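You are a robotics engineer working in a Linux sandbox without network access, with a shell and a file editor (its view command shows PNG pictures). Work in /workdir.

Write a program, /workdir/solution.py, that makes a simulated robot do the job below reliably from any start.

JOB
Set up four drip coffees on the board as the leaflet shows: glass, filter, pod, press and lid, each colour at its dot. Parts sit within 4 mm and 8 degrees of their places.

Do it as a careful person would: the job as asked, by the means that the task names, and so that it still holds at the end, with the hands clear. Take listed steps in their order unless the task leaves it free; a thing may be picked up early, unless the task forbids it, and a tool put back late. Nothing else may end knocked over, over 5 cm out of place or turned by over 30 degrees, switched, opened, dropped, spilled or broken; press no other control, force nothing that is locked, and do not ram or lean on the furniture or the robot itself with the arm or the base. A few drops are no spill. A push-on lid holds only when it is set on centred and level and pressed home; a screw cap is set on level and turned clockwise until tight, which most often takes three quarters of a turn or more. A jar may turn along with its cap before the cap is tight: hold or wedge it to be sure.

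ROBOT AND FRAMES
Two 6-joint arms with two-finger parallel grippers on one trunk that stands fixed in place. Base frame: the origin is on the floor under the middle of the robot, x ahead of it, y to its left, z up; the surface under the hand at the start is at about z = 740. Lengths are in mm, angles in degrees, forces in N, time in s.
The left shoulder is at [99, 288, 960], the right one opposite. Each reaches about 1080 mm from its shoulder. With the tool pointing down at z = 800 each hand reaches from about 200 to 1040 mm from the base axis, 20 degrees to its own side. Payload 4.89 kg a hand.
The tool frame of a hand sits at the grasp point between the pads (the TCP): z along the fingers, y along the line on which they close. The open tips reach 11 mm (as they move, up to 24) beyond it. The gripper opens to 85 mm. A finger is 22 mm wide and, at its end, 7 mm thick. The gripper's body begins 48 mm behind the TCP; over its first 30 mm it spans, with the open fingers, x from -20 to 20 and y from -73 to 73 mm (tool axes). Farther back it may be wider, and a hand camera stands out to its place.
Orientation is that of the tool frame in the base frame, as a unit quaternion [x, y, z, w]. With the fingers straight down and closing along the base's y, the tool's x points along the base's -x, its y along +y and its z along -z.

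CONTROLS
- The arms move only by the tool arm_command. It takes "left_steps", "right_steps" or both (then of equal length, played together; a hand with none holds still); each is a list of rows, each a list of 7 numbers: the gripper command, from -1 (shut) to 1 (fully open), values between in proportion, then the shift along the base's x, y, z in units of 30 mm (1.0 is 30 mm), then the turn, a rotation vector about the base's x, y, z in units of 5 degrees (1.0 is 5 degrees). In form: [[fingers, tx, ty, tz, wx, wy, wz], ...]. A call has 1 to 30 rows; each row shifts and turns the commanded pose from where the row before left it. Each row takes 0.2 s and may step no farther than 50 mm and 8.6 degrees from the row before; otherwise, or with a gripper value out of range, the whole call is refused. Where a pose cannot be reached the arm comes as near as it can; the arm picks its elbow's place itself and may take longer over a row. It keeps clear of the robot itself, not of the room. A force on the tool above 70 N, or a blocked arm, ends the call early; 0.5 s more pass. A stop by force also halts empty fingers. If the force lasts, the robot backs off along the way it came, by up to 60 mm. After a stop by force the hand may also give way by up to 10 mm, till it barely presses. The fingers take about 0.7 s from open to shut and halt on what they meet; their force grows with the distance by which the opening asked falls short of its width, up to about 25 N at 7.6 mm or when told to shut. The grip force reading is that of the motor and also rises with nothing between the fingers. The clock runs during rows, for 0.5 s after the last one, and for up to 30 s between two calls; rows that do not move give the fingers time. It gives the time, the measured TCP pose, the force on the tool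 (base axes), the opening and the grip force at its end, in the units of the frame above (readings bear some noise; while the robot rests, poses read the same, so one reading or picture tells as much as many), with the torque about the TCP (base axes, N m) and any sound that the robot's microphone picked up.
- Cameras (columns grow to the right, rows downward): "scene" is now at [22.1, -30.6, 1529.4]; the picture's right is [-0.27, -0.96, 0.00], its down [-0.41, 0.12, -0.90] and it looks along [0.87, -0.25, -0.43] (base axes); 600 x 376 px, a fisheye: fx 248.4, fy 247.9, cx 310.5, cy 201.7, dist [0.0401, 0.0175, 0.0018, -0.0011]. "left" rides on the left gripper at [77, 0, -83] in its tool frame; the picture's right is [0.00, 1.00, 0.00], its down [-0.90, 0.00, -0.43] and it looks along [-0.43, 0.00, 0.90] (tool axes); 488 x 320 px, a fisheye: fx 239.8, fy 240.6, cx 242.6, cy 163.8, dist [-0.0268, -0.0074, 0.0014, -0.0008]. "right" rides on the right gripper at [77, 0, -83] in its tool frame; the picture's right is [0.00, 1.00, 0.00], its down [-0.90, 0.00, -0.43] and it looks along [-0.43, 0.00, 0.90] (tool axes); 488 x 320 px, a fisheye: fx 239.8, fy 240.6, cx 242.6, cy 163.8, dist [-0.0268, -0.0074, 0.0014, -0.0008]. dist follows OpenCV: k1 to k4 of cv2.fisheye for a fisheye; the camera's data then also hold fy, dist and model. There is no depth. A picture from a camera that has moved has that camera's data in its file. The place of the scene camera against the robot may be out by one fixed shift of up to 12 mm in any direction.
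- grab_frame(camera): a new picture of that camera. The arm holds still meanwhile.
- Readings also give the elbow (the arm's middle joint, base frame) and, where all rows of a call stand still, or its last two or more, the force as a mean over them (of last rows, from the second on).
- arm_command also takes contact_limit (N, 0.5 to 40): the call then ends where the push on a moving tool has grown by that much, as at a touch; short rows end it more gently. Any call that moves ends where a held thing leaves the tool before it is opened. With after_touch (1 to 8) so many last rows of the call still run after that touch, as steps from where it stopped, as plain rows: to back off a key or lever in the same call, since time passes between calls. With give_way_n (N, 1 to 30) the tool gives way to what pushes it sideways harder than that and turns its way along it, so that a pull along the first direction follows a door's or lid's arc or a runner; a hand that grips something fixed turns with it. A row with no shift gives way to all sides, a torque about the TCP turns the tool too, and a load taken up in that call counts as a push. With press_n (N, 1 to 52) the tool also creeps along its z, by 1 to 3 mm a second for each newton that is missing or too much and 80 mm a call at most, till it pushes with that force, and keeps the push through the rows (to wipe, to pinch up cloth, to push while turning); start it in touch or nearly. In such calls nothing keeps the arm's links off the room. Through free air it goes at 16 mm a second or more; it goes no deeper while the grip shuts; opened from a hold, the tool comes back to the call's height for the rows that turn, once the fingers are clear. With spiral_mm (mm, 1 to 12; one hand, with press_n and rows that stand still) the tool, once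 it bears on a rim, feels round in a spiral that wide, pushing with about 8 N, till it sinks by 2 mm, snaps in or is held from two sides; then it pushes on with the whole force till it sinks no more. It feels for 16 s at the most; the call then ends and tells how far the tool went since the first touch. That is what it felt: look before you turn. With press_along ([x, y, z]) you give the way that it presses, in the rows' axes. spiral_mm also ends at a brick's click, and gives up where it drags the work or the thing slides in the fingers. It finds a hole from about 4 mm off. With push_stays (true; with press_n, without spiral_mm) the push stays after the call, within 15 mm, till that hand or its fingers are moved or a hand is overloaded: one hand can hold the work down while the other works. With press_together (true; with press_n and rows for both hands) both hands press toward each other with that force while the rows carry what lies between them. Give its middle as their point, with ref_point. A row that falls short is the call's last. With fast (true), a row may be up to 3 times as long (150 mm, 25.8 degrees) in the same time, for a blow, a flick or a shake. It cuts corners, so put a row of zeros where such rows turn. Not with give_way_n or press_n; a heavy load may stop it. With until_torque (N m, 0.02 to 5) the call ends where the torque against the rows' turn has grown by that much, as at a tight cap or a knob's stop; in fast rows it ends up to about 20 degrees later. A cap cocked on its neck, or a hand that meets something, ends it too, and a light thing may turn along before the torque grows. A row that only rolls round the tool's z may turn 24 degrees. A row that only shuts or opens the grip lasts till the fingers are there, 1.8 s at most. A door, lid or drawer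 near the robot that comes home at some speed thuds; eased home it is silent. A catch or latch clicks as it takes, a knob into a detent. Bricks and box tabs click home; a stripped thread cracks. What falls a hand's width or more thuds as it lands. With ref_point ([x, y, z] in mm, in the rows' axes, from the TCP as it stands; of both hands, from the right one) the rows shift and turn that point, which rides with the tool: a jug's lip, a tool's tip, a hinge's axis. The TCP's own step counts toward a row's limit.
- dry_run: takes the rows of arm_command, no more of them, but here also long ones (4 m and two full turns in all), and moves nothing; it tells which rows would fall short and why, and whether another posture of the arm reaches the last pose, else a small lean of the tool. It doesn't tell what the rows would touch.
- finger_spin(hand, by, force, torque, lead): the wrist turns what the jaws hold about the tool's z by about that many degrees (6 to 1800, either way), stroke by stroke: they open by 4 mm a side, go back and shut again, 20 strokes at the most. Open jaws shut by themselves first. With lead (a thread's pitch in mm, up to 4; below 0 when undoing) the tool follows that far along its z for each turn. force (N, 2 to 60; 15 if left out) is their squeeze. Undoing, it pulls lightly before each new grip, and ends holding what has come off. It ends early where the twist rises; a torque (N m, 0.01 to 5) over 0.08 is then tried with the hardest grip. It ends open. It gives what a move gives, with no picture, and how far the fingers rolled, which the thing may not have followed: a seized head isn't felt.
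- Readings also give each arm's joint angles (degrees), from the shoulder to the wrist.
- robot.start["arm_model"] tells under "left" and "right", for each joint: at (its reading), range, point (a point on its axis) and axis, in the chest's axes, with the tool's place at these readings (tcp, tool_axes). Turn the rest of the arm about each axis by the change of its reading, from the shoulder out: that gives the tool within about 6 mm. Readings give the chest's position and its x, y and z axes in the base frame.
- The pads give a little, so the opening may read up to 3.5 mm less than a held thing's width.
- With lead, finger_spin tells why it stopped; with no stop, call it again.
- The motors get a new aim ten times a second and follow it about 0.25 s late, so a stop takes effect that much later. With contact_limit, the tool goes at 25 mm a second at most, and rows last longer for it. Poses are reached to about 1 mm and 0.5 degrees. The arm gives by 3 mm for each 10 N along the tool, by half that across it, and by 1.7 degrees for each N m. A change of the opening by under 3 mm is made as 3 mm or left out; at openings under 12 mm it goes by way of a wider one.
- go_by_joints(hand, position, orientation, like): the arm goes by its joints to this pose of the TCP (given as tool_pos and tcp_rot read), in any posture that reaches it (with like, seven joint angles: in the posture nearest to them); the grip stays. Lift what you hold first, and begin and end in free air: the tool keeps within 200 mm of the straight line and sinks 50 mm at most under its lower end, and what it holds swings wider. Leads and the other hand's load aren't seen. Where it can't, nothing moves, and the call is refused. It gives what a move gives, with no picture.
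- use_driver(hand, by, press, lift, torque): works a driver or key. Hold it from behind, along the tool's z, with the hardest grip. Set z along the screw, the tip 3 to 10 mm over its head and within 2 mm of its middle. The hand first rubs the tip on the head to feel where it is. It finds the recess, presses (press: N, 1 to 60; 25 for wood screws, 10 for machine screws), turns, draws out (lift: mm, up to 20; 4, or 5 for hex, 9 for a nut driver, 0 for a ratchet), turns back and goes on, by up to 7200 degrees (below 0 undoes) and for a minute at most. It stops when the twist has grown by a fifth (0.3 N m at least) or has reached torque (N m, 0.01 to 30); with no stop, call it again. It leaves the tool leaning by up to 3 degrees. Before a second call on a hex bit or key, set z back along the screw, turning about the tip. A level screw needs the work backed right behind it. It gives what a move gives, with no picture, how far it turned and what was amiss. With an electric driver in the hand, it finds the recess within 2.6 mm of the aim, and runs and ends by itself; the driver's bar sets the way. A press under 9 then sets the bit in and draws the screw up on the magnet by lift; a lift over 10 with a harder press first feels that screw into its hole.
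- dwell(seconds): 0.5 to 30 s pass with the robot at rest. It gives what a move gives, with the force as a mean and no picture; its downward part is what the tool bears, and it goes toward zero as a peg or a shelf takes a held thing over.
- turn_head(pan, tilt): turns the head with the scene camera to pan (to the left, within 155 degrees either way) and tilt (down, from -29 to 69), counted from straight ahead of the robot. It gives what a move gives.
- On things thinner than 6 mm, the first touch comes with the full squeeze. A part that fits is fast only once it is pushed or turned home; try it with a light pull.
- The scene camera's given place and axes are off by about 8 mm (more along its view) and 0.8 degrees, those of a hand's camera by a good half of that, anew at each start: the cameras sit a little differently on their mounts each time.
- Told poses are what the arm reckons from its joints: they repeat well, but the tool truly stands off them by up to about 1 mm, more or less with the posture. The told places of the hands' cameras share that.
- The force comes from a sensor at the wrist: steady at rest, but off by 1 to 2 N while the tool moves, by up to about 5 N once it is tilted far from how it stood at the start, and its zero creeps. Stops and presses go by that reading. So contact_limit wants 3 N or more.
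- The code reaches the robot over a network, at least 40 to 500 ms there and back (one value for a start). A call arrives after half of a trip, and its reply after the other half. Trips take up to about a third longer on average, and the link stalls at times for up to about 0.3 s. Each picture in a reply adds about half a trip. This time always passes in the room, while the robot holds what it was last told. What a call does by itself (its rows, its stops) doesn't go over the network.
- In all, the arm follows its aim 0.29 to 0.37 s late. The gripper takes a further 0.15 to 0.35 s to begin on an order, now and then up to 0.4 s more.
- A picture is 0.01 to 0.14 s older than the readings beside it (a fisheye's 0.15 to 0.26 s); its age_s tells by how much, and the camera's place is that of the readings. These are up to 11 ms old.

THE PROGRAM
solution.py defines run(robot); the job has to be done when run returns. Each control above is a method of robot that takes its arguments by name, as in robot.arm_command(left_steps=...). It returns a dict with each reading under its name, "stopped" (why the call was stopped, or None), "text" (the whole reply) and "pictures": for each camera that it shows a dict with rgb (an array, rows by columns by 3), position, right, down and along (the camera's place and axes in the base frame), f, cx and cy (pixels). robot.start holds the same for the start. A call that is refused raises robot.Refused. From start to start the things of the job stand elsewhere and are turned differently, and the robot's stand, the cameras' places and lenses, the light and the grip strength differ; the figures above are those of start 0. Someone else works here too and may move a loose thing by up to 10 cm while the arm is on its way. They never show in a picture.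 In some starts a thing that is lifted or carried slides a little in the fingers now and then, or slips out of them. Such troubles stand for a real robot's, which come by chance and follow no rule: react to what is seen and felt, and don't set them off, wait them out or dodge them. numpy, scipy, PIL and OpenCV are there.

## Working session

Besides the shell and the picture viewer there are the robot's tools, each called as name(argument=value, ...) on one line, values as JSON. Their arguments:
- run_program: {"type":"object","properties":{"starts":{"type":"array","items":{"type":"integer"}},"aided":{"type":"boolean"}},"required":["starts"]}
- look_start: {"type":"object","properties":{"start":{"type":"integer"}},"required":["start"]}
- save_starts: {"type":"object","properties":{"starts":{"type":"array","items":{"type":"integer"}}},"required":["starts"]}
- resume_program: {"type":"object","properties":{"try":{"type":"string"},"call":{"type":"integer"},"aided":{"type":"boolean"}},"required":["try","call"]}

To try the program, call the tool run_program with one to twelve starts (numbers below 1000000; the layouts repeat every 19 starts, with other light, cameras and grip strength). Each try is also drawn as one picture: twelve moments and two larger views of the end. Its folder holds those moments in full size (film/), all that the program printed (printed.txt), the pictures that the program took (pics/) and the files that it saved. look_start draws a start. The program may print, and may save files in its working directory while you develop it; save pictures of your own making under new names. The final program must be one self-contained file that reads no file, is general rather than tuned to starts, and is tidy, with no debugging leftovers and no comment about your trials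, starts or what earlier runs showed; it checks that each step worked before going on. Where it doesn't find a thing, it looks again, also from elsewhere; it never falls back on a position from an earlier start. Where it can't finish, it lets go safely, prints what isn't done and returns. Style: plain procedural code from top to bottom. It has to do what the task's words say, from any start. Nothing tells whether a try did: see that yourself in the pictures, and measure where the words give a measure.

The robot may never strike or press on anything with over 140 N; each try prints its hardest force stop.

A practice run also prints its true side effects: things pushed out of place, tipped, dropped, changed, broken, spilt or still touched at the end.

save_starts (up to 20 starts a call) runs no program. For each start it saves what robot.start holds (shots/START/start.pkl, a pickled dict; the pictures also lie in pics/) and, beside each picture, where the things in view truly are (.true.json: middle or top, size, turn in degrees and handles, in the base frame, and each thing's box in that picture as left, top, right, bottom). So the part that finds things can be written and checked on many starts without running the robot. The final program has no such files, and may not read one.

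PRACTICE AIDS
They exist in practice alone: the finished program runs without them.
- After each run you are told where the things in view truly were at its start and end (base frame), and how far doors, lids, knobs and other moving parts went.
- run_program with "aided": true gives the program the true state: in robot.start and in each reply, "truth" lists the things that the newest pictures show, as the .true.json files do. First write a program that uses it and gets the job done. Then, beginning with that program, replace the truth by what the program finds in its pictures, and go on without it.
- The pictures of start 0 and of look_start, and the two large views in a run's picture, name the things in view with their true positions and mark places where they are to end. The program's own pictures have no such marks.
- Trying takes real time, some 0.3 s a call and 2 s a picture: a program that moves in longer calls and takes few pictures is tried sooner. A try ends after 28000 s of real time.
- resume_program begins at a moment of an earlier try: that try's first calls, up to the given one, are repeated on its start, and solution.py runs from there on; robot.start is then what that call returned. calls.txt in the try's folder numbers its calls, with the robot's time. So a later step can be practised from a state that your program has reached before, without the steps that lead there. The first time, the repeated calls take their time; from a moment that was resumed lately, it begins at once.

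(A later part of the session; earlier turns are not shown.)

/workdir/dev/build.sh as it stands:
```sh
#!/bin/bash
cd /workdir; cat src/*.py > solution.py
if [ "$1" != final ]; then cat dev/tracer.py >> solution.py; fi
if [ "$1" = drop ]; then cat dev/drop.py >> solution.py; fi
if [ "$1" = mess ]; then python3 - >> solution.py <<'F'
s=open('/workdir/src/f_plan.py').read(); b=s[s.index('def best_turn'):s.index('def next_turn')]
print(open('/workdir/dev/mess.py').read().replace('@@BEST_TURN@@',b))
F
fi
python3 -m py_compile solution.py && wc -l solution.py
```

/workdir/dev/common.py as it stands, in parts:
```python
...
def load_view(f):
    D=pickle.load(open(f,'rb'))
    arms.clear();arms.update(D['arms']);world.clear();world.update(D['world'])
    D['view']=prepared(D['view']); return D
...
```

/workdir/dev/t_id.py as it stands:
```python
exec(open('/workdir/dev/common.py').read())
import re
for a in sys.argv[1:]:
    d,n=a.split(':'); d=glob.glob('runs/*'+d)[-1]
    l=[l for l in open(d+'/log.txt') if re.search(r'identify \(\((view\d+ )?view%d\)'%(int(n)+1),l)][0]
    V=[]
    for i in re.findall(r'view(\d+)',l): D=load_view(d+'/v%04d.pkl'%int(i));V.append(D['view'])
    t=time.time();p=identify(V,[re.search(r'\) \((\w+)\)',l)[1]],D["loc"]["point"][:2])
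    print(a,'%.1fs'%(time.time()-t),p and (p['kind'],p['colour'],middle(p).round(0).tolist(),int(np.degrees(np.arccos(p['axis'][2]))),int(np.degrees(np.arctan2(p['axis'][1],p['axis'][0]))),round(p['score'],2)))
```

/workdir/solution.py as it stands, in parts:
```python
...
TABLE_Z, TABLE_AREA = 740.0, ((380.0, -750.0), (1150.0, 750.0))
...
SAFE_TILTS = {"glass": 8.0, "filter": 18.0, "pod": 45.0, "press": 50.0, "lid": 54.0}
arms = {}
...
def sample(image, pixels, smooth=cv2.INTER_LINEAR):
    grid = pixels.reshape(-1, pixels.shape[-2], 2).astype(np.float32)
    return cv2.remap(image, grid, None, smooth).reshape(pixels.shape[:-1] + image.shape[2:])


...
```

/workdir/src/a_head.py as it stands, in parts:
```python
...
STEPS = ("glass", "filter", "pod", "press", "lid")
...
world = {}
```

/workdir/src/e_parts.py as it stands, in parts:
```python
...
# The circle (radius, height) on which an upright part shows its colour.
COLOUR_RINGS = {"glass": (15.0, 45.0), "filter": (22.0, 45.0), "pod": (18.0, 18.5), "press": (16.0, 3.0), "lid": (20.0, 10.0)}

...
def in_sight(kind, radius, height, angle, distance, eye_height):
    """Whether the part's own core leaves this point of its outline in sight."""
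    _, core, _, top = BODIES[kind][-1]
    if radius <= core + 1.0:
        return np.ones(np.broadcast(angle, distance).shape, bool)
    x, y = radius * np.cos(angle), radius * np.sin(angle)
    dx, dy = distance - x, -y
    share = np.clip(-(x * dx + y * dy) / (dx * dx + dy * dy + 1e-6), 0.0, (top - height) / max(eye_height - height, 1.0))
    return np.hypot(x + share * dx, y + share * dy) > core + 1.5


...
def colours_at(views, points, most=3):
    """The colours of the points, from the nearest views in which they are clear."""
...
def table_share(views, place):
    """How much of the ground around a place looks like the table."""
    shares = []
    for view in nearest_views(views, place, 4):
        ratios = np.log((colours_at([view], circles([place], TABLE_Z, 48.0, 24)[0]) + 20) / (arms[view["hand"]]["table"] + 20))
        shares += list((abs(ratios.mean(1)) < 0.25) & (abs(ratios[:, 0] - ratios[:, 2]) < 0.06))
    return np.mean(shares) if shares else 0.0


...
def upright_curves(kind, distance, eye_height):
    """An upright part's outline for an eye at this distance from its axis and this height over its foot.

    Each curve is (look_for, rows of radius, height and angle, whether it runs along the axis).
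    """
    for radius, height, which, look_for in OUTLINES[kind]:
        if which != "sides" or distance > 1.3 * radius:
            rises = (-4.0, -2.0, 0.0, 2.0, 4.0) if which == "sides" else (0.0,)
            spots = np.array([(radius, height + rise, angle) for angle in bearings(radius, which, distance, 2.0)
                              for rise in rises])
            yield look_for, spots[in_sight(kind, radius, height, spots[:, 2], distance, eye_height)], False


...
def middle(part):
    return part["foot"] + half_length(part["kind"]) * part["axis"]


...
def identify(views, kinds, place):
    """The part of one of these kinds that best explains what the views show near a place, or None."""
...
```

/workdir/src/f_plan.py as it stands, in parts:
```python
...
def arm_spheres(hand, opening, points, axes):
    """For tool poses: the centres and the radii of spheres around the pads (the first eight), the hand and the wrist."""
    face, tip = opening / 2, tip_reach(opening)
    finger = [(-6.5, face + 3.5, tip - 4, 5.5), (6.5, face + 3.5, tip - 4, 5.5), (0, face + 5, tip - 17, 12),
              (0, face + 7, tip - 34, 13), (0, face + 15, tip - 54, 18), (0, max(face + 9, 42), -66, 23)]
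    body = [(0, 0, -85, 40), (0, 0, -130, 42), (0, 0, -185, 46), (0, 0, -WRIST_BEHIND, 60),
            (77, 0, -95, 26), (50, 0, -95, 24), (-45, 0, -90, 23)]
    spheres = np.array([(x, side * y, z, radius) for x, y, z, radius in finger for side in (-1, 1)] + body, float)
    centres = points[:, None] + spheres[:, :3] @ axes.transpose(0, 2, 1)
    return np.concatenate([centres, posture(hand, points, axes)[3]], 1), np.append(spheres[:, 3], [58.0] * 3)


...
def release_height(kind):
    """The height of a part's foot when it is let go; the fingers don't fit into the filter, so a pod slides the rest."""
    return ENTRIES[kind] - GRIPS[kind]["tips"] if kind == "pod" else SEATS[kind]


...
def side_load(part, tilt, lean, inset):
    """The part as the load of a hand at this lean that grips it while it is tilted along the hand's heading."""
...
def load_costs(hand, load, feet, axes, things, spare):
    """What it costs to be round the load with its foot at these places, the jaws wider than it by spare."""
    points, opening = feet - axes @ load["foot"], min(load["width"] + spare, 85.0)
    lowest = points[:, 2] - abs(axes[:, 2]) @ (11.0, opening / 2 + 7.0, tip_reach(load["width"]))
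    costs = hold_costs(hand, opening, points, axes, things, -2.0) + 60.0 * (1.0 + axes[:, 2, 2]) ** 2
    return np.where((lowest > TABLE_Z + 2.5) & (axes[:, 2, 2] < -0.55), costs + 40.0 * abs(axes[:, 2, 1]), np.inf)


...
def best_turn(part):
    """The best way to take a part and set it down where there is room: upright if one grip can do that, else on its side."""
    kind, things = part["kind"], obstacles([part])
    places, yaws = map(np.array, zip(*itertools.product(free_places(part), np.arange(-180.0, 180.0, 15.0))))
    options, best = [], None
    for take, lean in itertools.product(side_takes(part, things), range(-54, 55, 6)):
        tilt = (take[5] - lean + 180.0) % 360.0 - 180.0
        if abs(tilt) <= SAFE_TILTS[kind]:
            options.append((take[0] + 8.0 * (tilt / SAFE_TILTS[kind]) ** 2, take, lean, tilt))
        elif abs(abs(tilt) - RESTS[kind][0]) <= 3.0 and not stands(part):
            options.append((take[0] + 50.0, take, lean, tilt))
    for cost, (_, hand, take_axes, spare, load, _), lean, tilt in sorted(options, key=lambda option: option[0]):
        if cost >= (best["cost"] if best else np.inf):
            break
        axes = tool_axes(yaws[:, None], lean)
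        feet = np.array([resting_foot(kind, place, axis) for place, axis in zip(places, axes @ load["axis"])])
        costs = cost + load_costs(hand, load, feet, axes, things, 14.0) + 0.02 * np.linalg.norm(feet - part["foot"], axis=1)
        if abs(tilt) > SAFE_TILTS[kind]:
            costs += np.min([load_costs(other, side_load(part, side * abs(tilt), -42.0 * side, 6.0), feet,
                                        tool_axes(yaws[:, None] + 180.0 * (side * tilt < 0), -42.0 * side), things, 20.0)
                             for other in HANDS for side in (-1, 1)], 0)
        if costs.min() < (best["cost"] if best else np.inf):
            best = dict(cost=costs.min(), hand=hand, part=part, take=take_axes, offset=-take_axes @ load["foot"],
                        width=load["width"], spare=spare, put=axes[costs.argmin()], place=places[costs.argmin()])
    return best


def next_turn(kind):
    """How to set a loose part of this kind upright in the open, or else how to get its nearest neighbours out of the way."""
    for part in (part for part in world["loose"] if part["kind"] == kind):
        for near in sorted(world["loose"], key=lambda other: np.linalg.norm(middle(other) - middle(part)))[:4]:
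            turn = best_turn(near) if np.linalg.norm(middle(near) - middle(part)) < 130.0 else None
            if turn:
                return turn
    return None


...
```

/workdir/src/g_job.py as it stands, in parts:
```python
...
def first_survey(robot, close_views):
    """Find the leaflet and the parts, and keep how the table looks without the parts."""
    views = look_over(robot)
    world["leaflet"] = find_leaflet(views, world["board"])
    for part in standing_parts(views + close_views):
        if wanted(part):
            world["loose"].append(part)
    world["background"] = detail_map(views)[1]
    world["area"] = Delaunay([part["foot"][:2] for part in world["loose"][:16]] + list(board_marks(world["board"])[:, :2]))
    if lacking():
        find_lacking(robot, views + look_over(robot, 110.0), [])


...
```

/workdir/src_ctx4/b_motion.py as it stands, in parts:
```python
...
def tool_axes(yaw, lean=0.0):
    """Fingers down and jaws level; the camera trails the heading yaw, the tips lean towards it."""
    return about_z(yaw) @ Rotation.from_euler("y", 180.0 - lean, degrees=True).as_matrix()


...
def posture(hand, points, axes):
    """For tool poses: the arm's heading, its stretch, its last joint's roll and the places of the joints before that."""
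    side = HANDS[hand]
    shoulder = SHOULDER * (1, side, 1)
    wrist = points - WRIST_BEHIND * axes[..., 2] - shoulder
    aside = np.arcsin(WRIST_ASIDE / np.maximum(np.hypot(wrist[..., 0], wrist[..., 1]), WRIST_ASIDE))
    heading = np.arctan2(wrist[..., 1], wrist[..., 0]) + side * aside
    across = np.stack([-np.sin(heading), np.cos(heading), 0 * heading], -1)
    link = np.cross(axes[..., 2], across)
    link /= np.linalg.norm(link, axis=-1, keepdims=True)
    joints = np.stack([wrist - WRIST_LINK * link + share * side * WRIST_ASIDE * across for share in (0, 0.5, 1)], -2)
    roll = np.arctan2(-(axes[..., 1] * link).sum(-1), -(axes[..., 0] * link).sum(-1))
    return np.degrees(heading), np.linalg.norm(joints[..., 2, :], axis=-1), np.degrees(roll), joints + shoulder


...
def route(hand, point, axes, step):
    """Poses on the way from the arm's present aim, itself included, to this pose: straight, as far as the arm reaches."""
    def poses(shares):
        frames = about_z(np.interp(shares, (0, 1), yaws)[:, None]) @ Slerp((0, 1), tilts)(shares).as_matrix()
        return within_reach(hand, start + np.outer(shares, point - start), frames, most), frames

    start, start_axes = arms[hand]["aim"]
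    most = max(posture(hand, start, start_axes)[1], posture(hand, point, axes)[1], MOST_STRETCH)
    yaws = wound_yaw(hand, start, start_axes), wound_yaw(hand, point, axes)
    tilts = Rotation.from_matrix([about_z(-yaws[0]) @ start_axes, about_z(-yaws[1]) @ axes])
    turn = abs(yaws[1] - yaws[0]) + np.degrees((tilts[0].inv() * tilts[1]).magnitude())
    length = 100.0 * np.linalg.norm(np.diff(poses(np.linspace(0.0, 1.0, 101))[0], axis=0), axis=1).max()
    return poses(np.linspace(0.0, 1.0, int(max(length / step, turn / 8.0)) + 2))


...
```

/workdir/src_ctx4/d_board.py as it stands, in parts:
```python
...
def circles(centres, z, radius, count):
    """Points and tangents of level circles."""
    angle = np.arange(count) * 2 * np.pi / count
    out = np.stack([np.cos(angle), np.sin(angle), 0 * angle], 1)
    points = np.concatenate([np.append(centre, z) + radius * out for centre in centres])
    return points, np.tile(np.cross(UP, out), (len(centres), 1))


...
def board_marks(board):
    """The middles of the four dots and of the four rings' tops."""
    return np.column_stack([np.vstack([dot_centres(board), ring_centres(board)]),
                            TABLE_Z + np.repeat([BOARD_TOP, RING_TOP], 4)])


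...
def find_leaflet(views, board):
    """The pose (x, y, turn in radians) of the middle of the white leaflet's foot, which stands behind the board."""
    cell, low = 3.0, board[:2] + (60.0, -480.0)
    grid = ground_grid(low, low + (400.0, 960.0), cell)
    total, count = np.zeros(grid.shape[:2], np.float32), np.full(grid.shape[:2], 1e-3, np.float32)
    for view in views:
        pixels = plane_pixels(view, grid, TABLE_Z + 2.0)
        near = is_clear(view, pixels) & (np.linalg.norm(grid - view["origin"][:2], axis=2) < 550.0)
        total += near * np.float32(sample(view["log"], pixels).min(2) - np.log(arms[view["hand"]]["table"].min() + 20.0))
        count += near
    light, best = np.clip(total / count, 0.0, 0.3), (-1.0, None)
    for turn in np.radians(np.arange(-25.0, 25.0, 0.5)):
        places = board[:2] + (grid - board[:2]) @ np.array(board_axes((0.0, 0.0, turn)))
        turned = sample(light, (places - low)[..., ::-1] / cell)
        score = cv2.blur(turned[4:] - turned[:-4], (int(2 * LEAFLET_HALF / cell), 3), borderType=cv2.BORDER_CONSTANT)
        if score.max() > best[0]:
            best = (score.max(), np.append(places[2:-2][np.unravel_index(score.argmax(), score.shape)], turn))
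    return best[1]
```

```bash
cd /workdir && sed -i 's/    t=time.time();p=identify/    world["loose"].pop();t=time.time();p=identify/' dev/t_id.py; python3 dev/t_id.py 012_start133:{882,904} 012_start129:294 012_start130:{222,250,374,424,350}
cat > dev/t_idall.py <<'E'
exec(open('/workdir/dev/common.py').read())
import re
from multiprocessing import Pool
def job(x):
    d,l=x
    V=[]
    for i in re.findall(r'view(\d+)',l): D=load_view(d+'/v%04d.pkl'%int(i));V.append(D['view'])
    if D['caller']!='look_closely': return
    world['loose'].pop(); k=re.search(r'\) \((\w+)\)',l)[1]
    p=identify(V,[k],D['loc']['point'][:2])
    m=re.search(r'foot:\[([^\]]*)\] axis:\[([^\]]*)\]',l)
    old=m and dict(kind=k,foot=np.array(eval(m[1])),axis=np.array(eval(m[2])))
    if p and old and np.linalg.norm(middle(p)-middle(old))<3 and p['axis']@old['axis']>0.99: return 'same %s %.2f'%(k,p['score'])
    f=lambda p:p and '%s t%d h%d s%.2f'%(middle(p).round(0),np.degrees(np.arccos(np.clip(p['axis'][2],-1,1))),np.degrees(np.arctan2(p['axis'][1],p['axis'][0])),p.get('score',0))
    return 'DIFF %s:%d %s old %s new %s'%(d[5:],int(i)-1,k,f(old),f(p))
J=[(d,l) for d in sys.argv[1:] for l in open(d+'/log.txt') if re.search(r'identify \(\(view\d+ view\d+\) \(\w+\)',l)]
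R=[r for r in Pool(os.cpu_count()).map(job,J) if r]
print(len(R)); print('\n'.join(r for r in R if r[0]=='D'))
for k in STEPS: print(k,sorted(float(r.split()[-1]) for r in R if r.startswith('same '+k))[:8])
E
nproc; time python3 dev/t_idall.py runs/012_*
```

```text
012_start133:882 1.5s ('lid', 'red', [593.0, -353.0, 754.0], 0, 0, np.float64(0.97))
012_start133:904 1.4s ('lid', 'red', [613.0, -359.0, 756.0], 138, 157, np.float64(0.84))
012_start129:294 0.8s ('pod', 'plain', [514.0, 262.0, 764.0], 90, 0, np.float64(0.7))
012_start130:222 0.8s ('pod', 'plain', [613.0, 328.0, 764.0], 90, 48, np.float64(0.63))
012_start130:250 0.8s ('pod', 'plain', [613.0, 328.0, 764.0], 90, 48, np.float64(0.62))
012_start130:374 0.8s ('pod', 'plain', [540.0, 391.0, 764.0], 90, 16, np.float64(0.73))
012_start130:424 0.8s ('pod', 'plain', [538.0, 399.0, 764.0], 90, 15, np.float64(0.75))
012_start130:350 0.9s ('pod', 'plain', [546.0, 384.0, 750.0], 179, 0, np.float64(0.92))
2
159
DIFF 012_start129:294 pod old [514. 263. 764.] t90 h-179 s0.00 new [514. 262. 764.] t90 h0 s0.70
DIFF 012_start130:222 pod old [618. 333. 750.] t180 h0 s0.00 new [613. 328. 764.] t90 h48 s0.63
DIFF 012_start130:250 pod old [613. 328. 764.] t90 h-139 s0.00 new [613. 328. 764.] t90 h48 s0.62
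DIFF 012_start130:374 pod old [540. 392. 764.] t90 h-162 s0.00 new [540. 391. 764.] t90 h16 s0.73
DIFF 012_start131:396 pod old [600.  13. 764.] t90 h89 s0.00 new [600.  13. 764.] t90 h-90 s0.69
DIFF 012_start131:424 pod old [600.  13. 764.] t90 h89 s0.00 new [599.  13. 764.] t90 h-90 s0.66
DIFF 012_start131:534 pod old [601. 231. 764.] t90 h179 s0.00 new [601. 231. 764.] t90 h0 s0.71
DIFF 012_start131:584 pod old [602. 230. 764.] t90 h-178 s0.00 new [602. 230. 764.] t90 h1 s0.71
DIFF 012_start131:634 pod old [601. 230. 764.] t90 h-179 s0.00 new [601. 229. 764.] t90 h0 s0.75
DIFF 012_start131:684 pod old [601. 230. 764.] t90 h-178 s0.00 new [602. 230. 764.] t90 h1 s0.73
DIFF 012_start132:420 pod old [502.  70. 764.] t90 h105 s0.00 new [502.  70. 764.] t90 h-76 s0.74
DIFF 012_start132:540 pod old [485.  56. 764.] t90 h120 s0.00 new [485.  56. 764.] t90 h-59 s0.74
DIFF 012_start132:568 pod old [485.  56. 764.] t90 h119 s0.00 new [485.  56. 764.] t90 h-60 s0.75
DIFF 012_start132:637 pod old [500. 387. 764.] t90 h-166 s0.00 new [501. 386. 764.] t90 h13 s0.72
DIFF 012_start132:687 pod old [500. 387. 764.] t90 h-164 s0.00 new [501. 387. 764.] t90 h15 s0.73
DIFF 012_start132:787 pod old [514. 375. 764.] t90 h-165 s0.00 new [514. 375. 764.] t90 h14 s0.70
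DIFF 012_start133:202 filter old None new [ 770. -315.  774.] t103 h-170 s0.74
DIFF 012_start133:384 filter old None new [ 805. -323.  771.] t179 h0 s0.41
DIFF 012_start133:392 filter old None new [ 802. -323.  771.] t180 h0 s0.38
DIFF 012_start133:882 lid old [ 606. -342.  756.] t138 h20 s0.00 new [ 593. -353.  754.] t0 h0 s0.97
DIFF 012_start134:481 pod old [653. 144. 764.] t90 h-118 s0.00 new [653. 144. 764.] t90 h60 s0.70
DIFF 012_start134:509 pod old [653. 144. 764.] t90 h-119 s0.00 new [653. 145. 764.] t90 h60 s0.71
DIFF 012_start134:757 press old [ 882. -379.  765.] t7 h-32 s0.00 new [ 875. -376.  757.] t0 h0 s0.86
DIFF 012_start135:238 pod old [512. 217. 764.] t90 h-150 s0.00 new [513. 216. 764.] t90 h28 s0.74
DIFF 012_start135:372 pod old [587. 463. 764.] t90 h-167 s0.00 new [587. 462. 764.] t90 h13 s0.72
DIFF 012_start136:258 filter old None new None
DIFF 012_start136:386 pod old [575.  59. 764.] t90 h102 s0.00 new [575.  59. 764.] t90 h-75 s0.77
DIFF 012_start136:484 pod old [597. 162. 764.] t90 h-17 s0.00 new [597. 161. 764.] t90 h163 s0.73
DIFF 012_start136:976 lid old [ 819. -173.  756.] t138 h-17 s0.00 new [ 819. -175.  756.] t138 h-31 s0.85
DIFF 012_start136:1008 lid old [ 819. -173.  756.] t138 h-18 s0.00 new [ 818. -175.  756.] t138 h-34 s0.85
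glass [0.62, 0.71, 0.73, 0.74, 0.76, 0.76, 0.76, 0.77]
filter [0.7, 0.74, 0.78, 0.78, 0.78, 0.8, 0.81, 0.82]
pod [0.7, 0.7, 0.71, 0.71, 0.71, 0.72, 0.73, 0.75]
press [0.46, 0.52, 0.52, 0.55, 0.57, 0.57, 0.58, 0.59]
lid [0.81, 0.82, 0.82, 0.83, 0.84, 0.84, 0.85, 0.85]
real	1m55.608s
user	3m21.760s
sys	0m5.997s
```

```bash
cd /workdir && python3 - <<'E'
def sub(f,a,b):
    s=open('src/'+f).read(); assert s.count(a)==1,(f,a,s.count(a))
    open('src/'+f,'w').write(s.replace(a,b))
sub('b_motion.py','''"""For tool poses: the arm's heading, its stretch, its last joint's roll and the places of the joints before that."""''','''"""For tool poses: the arm's heading, its stretch, its last joint's roll and the places of its wrist's joints."""''')
sub('b_motion.py','''"""Poses on the way from the arm's present aim, itself included, to this pose: straight, as far as the arm reaches."""''','''"""Poses from the arm's present aim, itself included, to this pose: straight, as far as the arm reaches."""''')
sub('d_board.py','''        total += near * np.float32(sample(view["log"], pixels).min(2) - np.log(arms[view["hand"]]["table"].min() + 20.0))
''','''        table = np.log(arms[view["hand"]]["table"].min() + 20.0)
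        total += near * np.float32(sample(view["log"], pixels).min(2) - table)
''')
sub('e_parts.py','''COLOUR_RINGS = {"glass": (15.0, 45.0), "filter": (22.0, 45.0), "pod": (18.0, 18.5), "press": (16.0, 3.0), "lid": (20.0, 10.0)}''','''COLOUR_RINGS = {"glass": (15, 45), "filter": (22, 45), "pod": (18, 18.5), "press": (16, 3), "lid": (20, 10)}''')
sub('e_parts.py','''    share = np.clip(-(x * dx + y * dy) / (dx * dx + dy * dy + 1e-6), 0.0, (top - height) / max(eye_height - height, 1.0))
''','''    below_top = (top - height) / max(eye_height - height, 1.0)
    share = np.clip(-(x * dx + y * dy) / (dx * dx + dy * dy + 1e-6), 0.0, below_top)
''')
sub('e_parts.py','''        ratios = np.log((colours_at([view], circles([place], TABLE_Z, 48.0, 24)[0]) + 20) / (arms[view["hand"]]["table"] + 20))
''','''        colours = colours_at([view], circles([place], TABLE_Z, 48.0, 24)[0])
        ratios = np.log((colours + 20) / (arms[view["hand"]]["table"] + 20))
''')
sub('f_plan.py','''"""For tool poses: the centres and the radii of spheres around the pads (the first eight), the hand and the wrist."""''','''"""For tool poses: centres and radii of spheres around the pads (the first eight), the hand and the wrist."""''')
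sub('f_plan.py','''"""The height of a part's foot when it is let go; the fingers don't fit into the filter, so a pod slides the rest."""''','''"""The height of a part's foot when it is let go; the fingers don't fit into the filter, so a pod slides in."""''')
sub('f_plan.py','''"""The best way to take a part and set it down where there is room: upright if one grip can do that, else on its side."""''','''"""The best way to take a part and set it down in the open: upright if one grip can do that, else on its side."""''')
sub('f_plan.py','''        costs = cost + load_costs(hand, load, feet, axes, things, 14.0) + 0.02 * np.linalg.norm(feet - part["foot"], axis=1)
        if abs(tilt) > SAFE_TILTS[kind]:
            costs += np.min([load_costs(other, side_load(part, side * abs(tilt), -42.0 * side, 6.0), feet,
                                        tool_axes(yaws[:, None] + 180.0 * (side * tilt < 0), -42.0 * side), things, 20.0)
                             for other in HANDS for side in (-1, 1)], 0)
''','''        costs = cost + load_costs(hand, load, feet, axes, things, 14.0)
        costs += 0.02 * np.linalg.norm(feet - part["foot"], axis=1)
        if abs(tilt) > SAFE_TILTS[kind]:  # it has to be taken again from there
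            next_grips = [(side_load(part, side * abs(tilt), -42.0 * side, 6.0), feet,
                           tool_axes(yaws[:, None] + 180.0 * (side * tilt < 0), -42.0 * side)) for side in (-1, 1)]
            costs += np.min([load_costs(taker, *grip, things, 20.0) for taker in HANDS for grip in next_grips], 0)
''')
sub('f_plan.py','''"""How to set a loose part of this kind upright in the open, or else how to get its nearest neighbours out of the way."""''','''"""How to set a loose part of this kind upright in the open, or else how to get a neighbour out of its way."""''')
sub('g_job.py','''    world["area"] = Delaunay([part["foot"][:2] for part in world["loose"][:16]] + list(board_marks(world["board"])[:, :2]))
''','''    corners = [part["foot"] for part in world["loose"][:16]] + list(board_marks(world["board"]))
    world["area"] = Delaunay(np.array(corners)[:, :2])
''')
E
awk 'length>120{print FILENAME": "FNR": "length}' src/*.py; dev/build.sh final; python3 - <<'E'
import ast,re
s=open('/workdir/solution.py').read(); t=ast.parse(s)
names=[n.name for n in t.body if isinstance(n,ast.FunctionDef)]+[x.id for n in t.body if isinstance(n,ast.Assign) for tg in n.targets for x in ast.walk(tg) if isinstance(x,ast.Name)]+[a.asname or a.name for n in t.body if isinstance(n,(ast.Import,ast.ImportFrom)) for a in n.names]
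print('unused',[n for n in names if len(re.findall(r'\b'+n+r'\b',s))<2])
fn=set(n.name for n in t.body if isinstance(n,ast.FunctionDef))
for f in t.body:
    if isinstance(f,ast.FunctionDef):
        st={x.id for x in ast.walk(f) if isinstance(x,ast.Name) and isinstance(x.ctx,ast.Store)}|{a.arg for x in ast.walk(f) if isinstance(x,ast.arguments) for a in x.args}
        ld={x.id for x in ast.walk(f) if isinstance(x,ast.Name) and isinstance(x.ctx,ast.Load)}
        if st&fn: print('shadow',f.name,st&fn)
        if st-ld-{'_'}: print('unused local',f.name,st-ld-{'_'})
E
```

```text
1536 solution.py
unused []
shadow outline_votes {'sight'}
shadow upright_curves {'rise'}
shadow fallen_curves {'rise'}
shadow match {'middle'}
shadow resting_foot {'rise'}
shadow side_takes {'take'}
shadow best_turn {'take'}
shadow fit_seat {'rise'}
```

```bash
cd /workdir && python3 - <<'E'
import ast,re,glob
ren={'outline_votes':('sight','shown'),'upright_curves':('rise','step'),'fallen_curves':('rise','step'),'match':('middle','centre'),'resting_foot':('rise','depth'),'side_takes':('take','way'),'best_turn':('take','way'),'fit_seat':('rise','extra')}
for f in glob.glob('src/*.py'):
    s=open(f).read(); L=s.split('\n'); ed=[]
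    for fn in ast.parse(s).body:
        if isinstance(fn,ast.FunctionDef) and fn.name in ren:
            a,b=ren[fn.name]
            assert not any(isinstance(x,ast.Name) and x.id==b for x in ast.walk(fn)),(fn.name,b)
            ed+=[(x.lineno-1,x.col_offset,a,b) for x in ast.walk(fn) if (isinstance(x,ast.Name) and x.id==a) or (isinstance(x,ast.arg) and x.arg==a)]
    for l,c,a,b in sorted(ed,reverse=True):
        assert L[l][c:c+len(a)]==a; L[l]=L[l][:c]+b+L[l][c+len(a):]
    open(f,'w').write('\n'.join(L))
s=open('src/e_parts.py').read().replace('rises = (-4.0','steps = (-4.0').replace('for step in rises','for step in steps'); open('src/e_parts.py','w').write(s)
E
awk 'length>120{print FILENAME": "FNR": "length}' src/*.py; diff <(cat src_ctx4/f_plan.py) src/f_plan.py | grep '^>' | grep -n "way" ; dev/build.sh; cat dev/fake.py | head -40
```

```text
4:>             yield min(takes, key=lambda way: way[0])
5:>     """The best way to take a part and set it down in the open: upright if one grip can do that, else on its side."""
6:>     for way, lean in itertools.product(side_takes(part, things), range(-54, 55, 6)):
7:>         tilt = (way[5] - lean + 180.0) % 360.0 - 180.0
8:>             options.append((way[0] + 8.0 * (tilt / SAFE_TILTS[kind]) ** 2, way, lean, tilt))
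10:>             options.append((way[0] + 50.0, way, lean, tilt))
17:>     """How to set a loose part of this kind upright in the open, or else how to get a neighbour out of its way."""
1618 solution.py
"""Offline flow test: python3 dev/fake.py runs/DIR first_view  (goes on from the state saved with that view; pictures are the nearest saved ones)"""
import sys,os,glob,pickle,time
d=os.path.abspath(sys.argv[1]);n=int(sys.argv[2]);os.makedirs('/tmp/fk',exist_ok=True);os.chdir('/tmp/fk')
exec(compile(open('/workdir/solution.py').read(),'solution.py','exec'))
F={int(f[-8:-4]):pickle.load(open(f,'rb')) for f in sorted(glob.glob(d+'/v*.pkl'))}
class Fake:
    Refused=RuntimeError;start=None
    def __init__(s): s.p={h:[arms[h]['at'].copy(),arms[h]['axes'].copy(),85.] for h in HANDS};s.n=0
    def arm_command(s,**k):
        s.n+=1
        if s.n>int(sys.argv[3]): raise SystemExit
        r={'stopped':None,'text':'','clock':0}
        for h in HANDS:
            for row in k.get(h+'_steps',[]):
                assert abs(row[0])<=1 and np.linalg.norm(row[1:4])*30<=50 and np.linalg.norm(row[4:])*5<=8.6,row
                p=s.p[h];p[0]=p[0]+30*np.array(row[1:4]);p[1]=Rotation.from_rotvec(5*np.array(row[4:]),degrees=True).as_matrix()@p[1];p[2]=(row[0]+1)*42.5 or s.w
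            r.update({h+'_tool_pos':s.p[h][0],h+'_tcp_rot':Rotation.from_matrix(s.p[h][1]).as_quat(),h+'_opening':s.p[h][2],h+'_wrist_force':[0,0,0]})
        return r
    def grab_frame(s,camera):
        c=s.p[camera][0]+s.p[camera][1]@CAMERA_AT
        D=min((D for k,D in F.items() if k>=n and D['view']['hand']==camera),key=lambda D:np.linalg.norm(D['view']['position']-c))
        return {'pictures':{camera:{k:v for k,v in D['view'].items() if k not in('id',)}},'truth':D['truth']}
D=F[min(k for k in F if k>=n)];arms.update(D['arms']);world.update(D['world'])
first=[prepared(F[k]['view']) for k in F if F[k]['caller']=='look_from' and k<min(k for k in F if F[k]['caller']=='take')][-12:]
keep=dict(world);world.update(F[min(k for k in F if F[k]['caller']=='take')]['world']);bg=detail_map(first)[1];world.update(keep,background=bg)
fk=Fake();fk.w=57.;robot=_Robot(fk)
exec(sys.argv[4])
```

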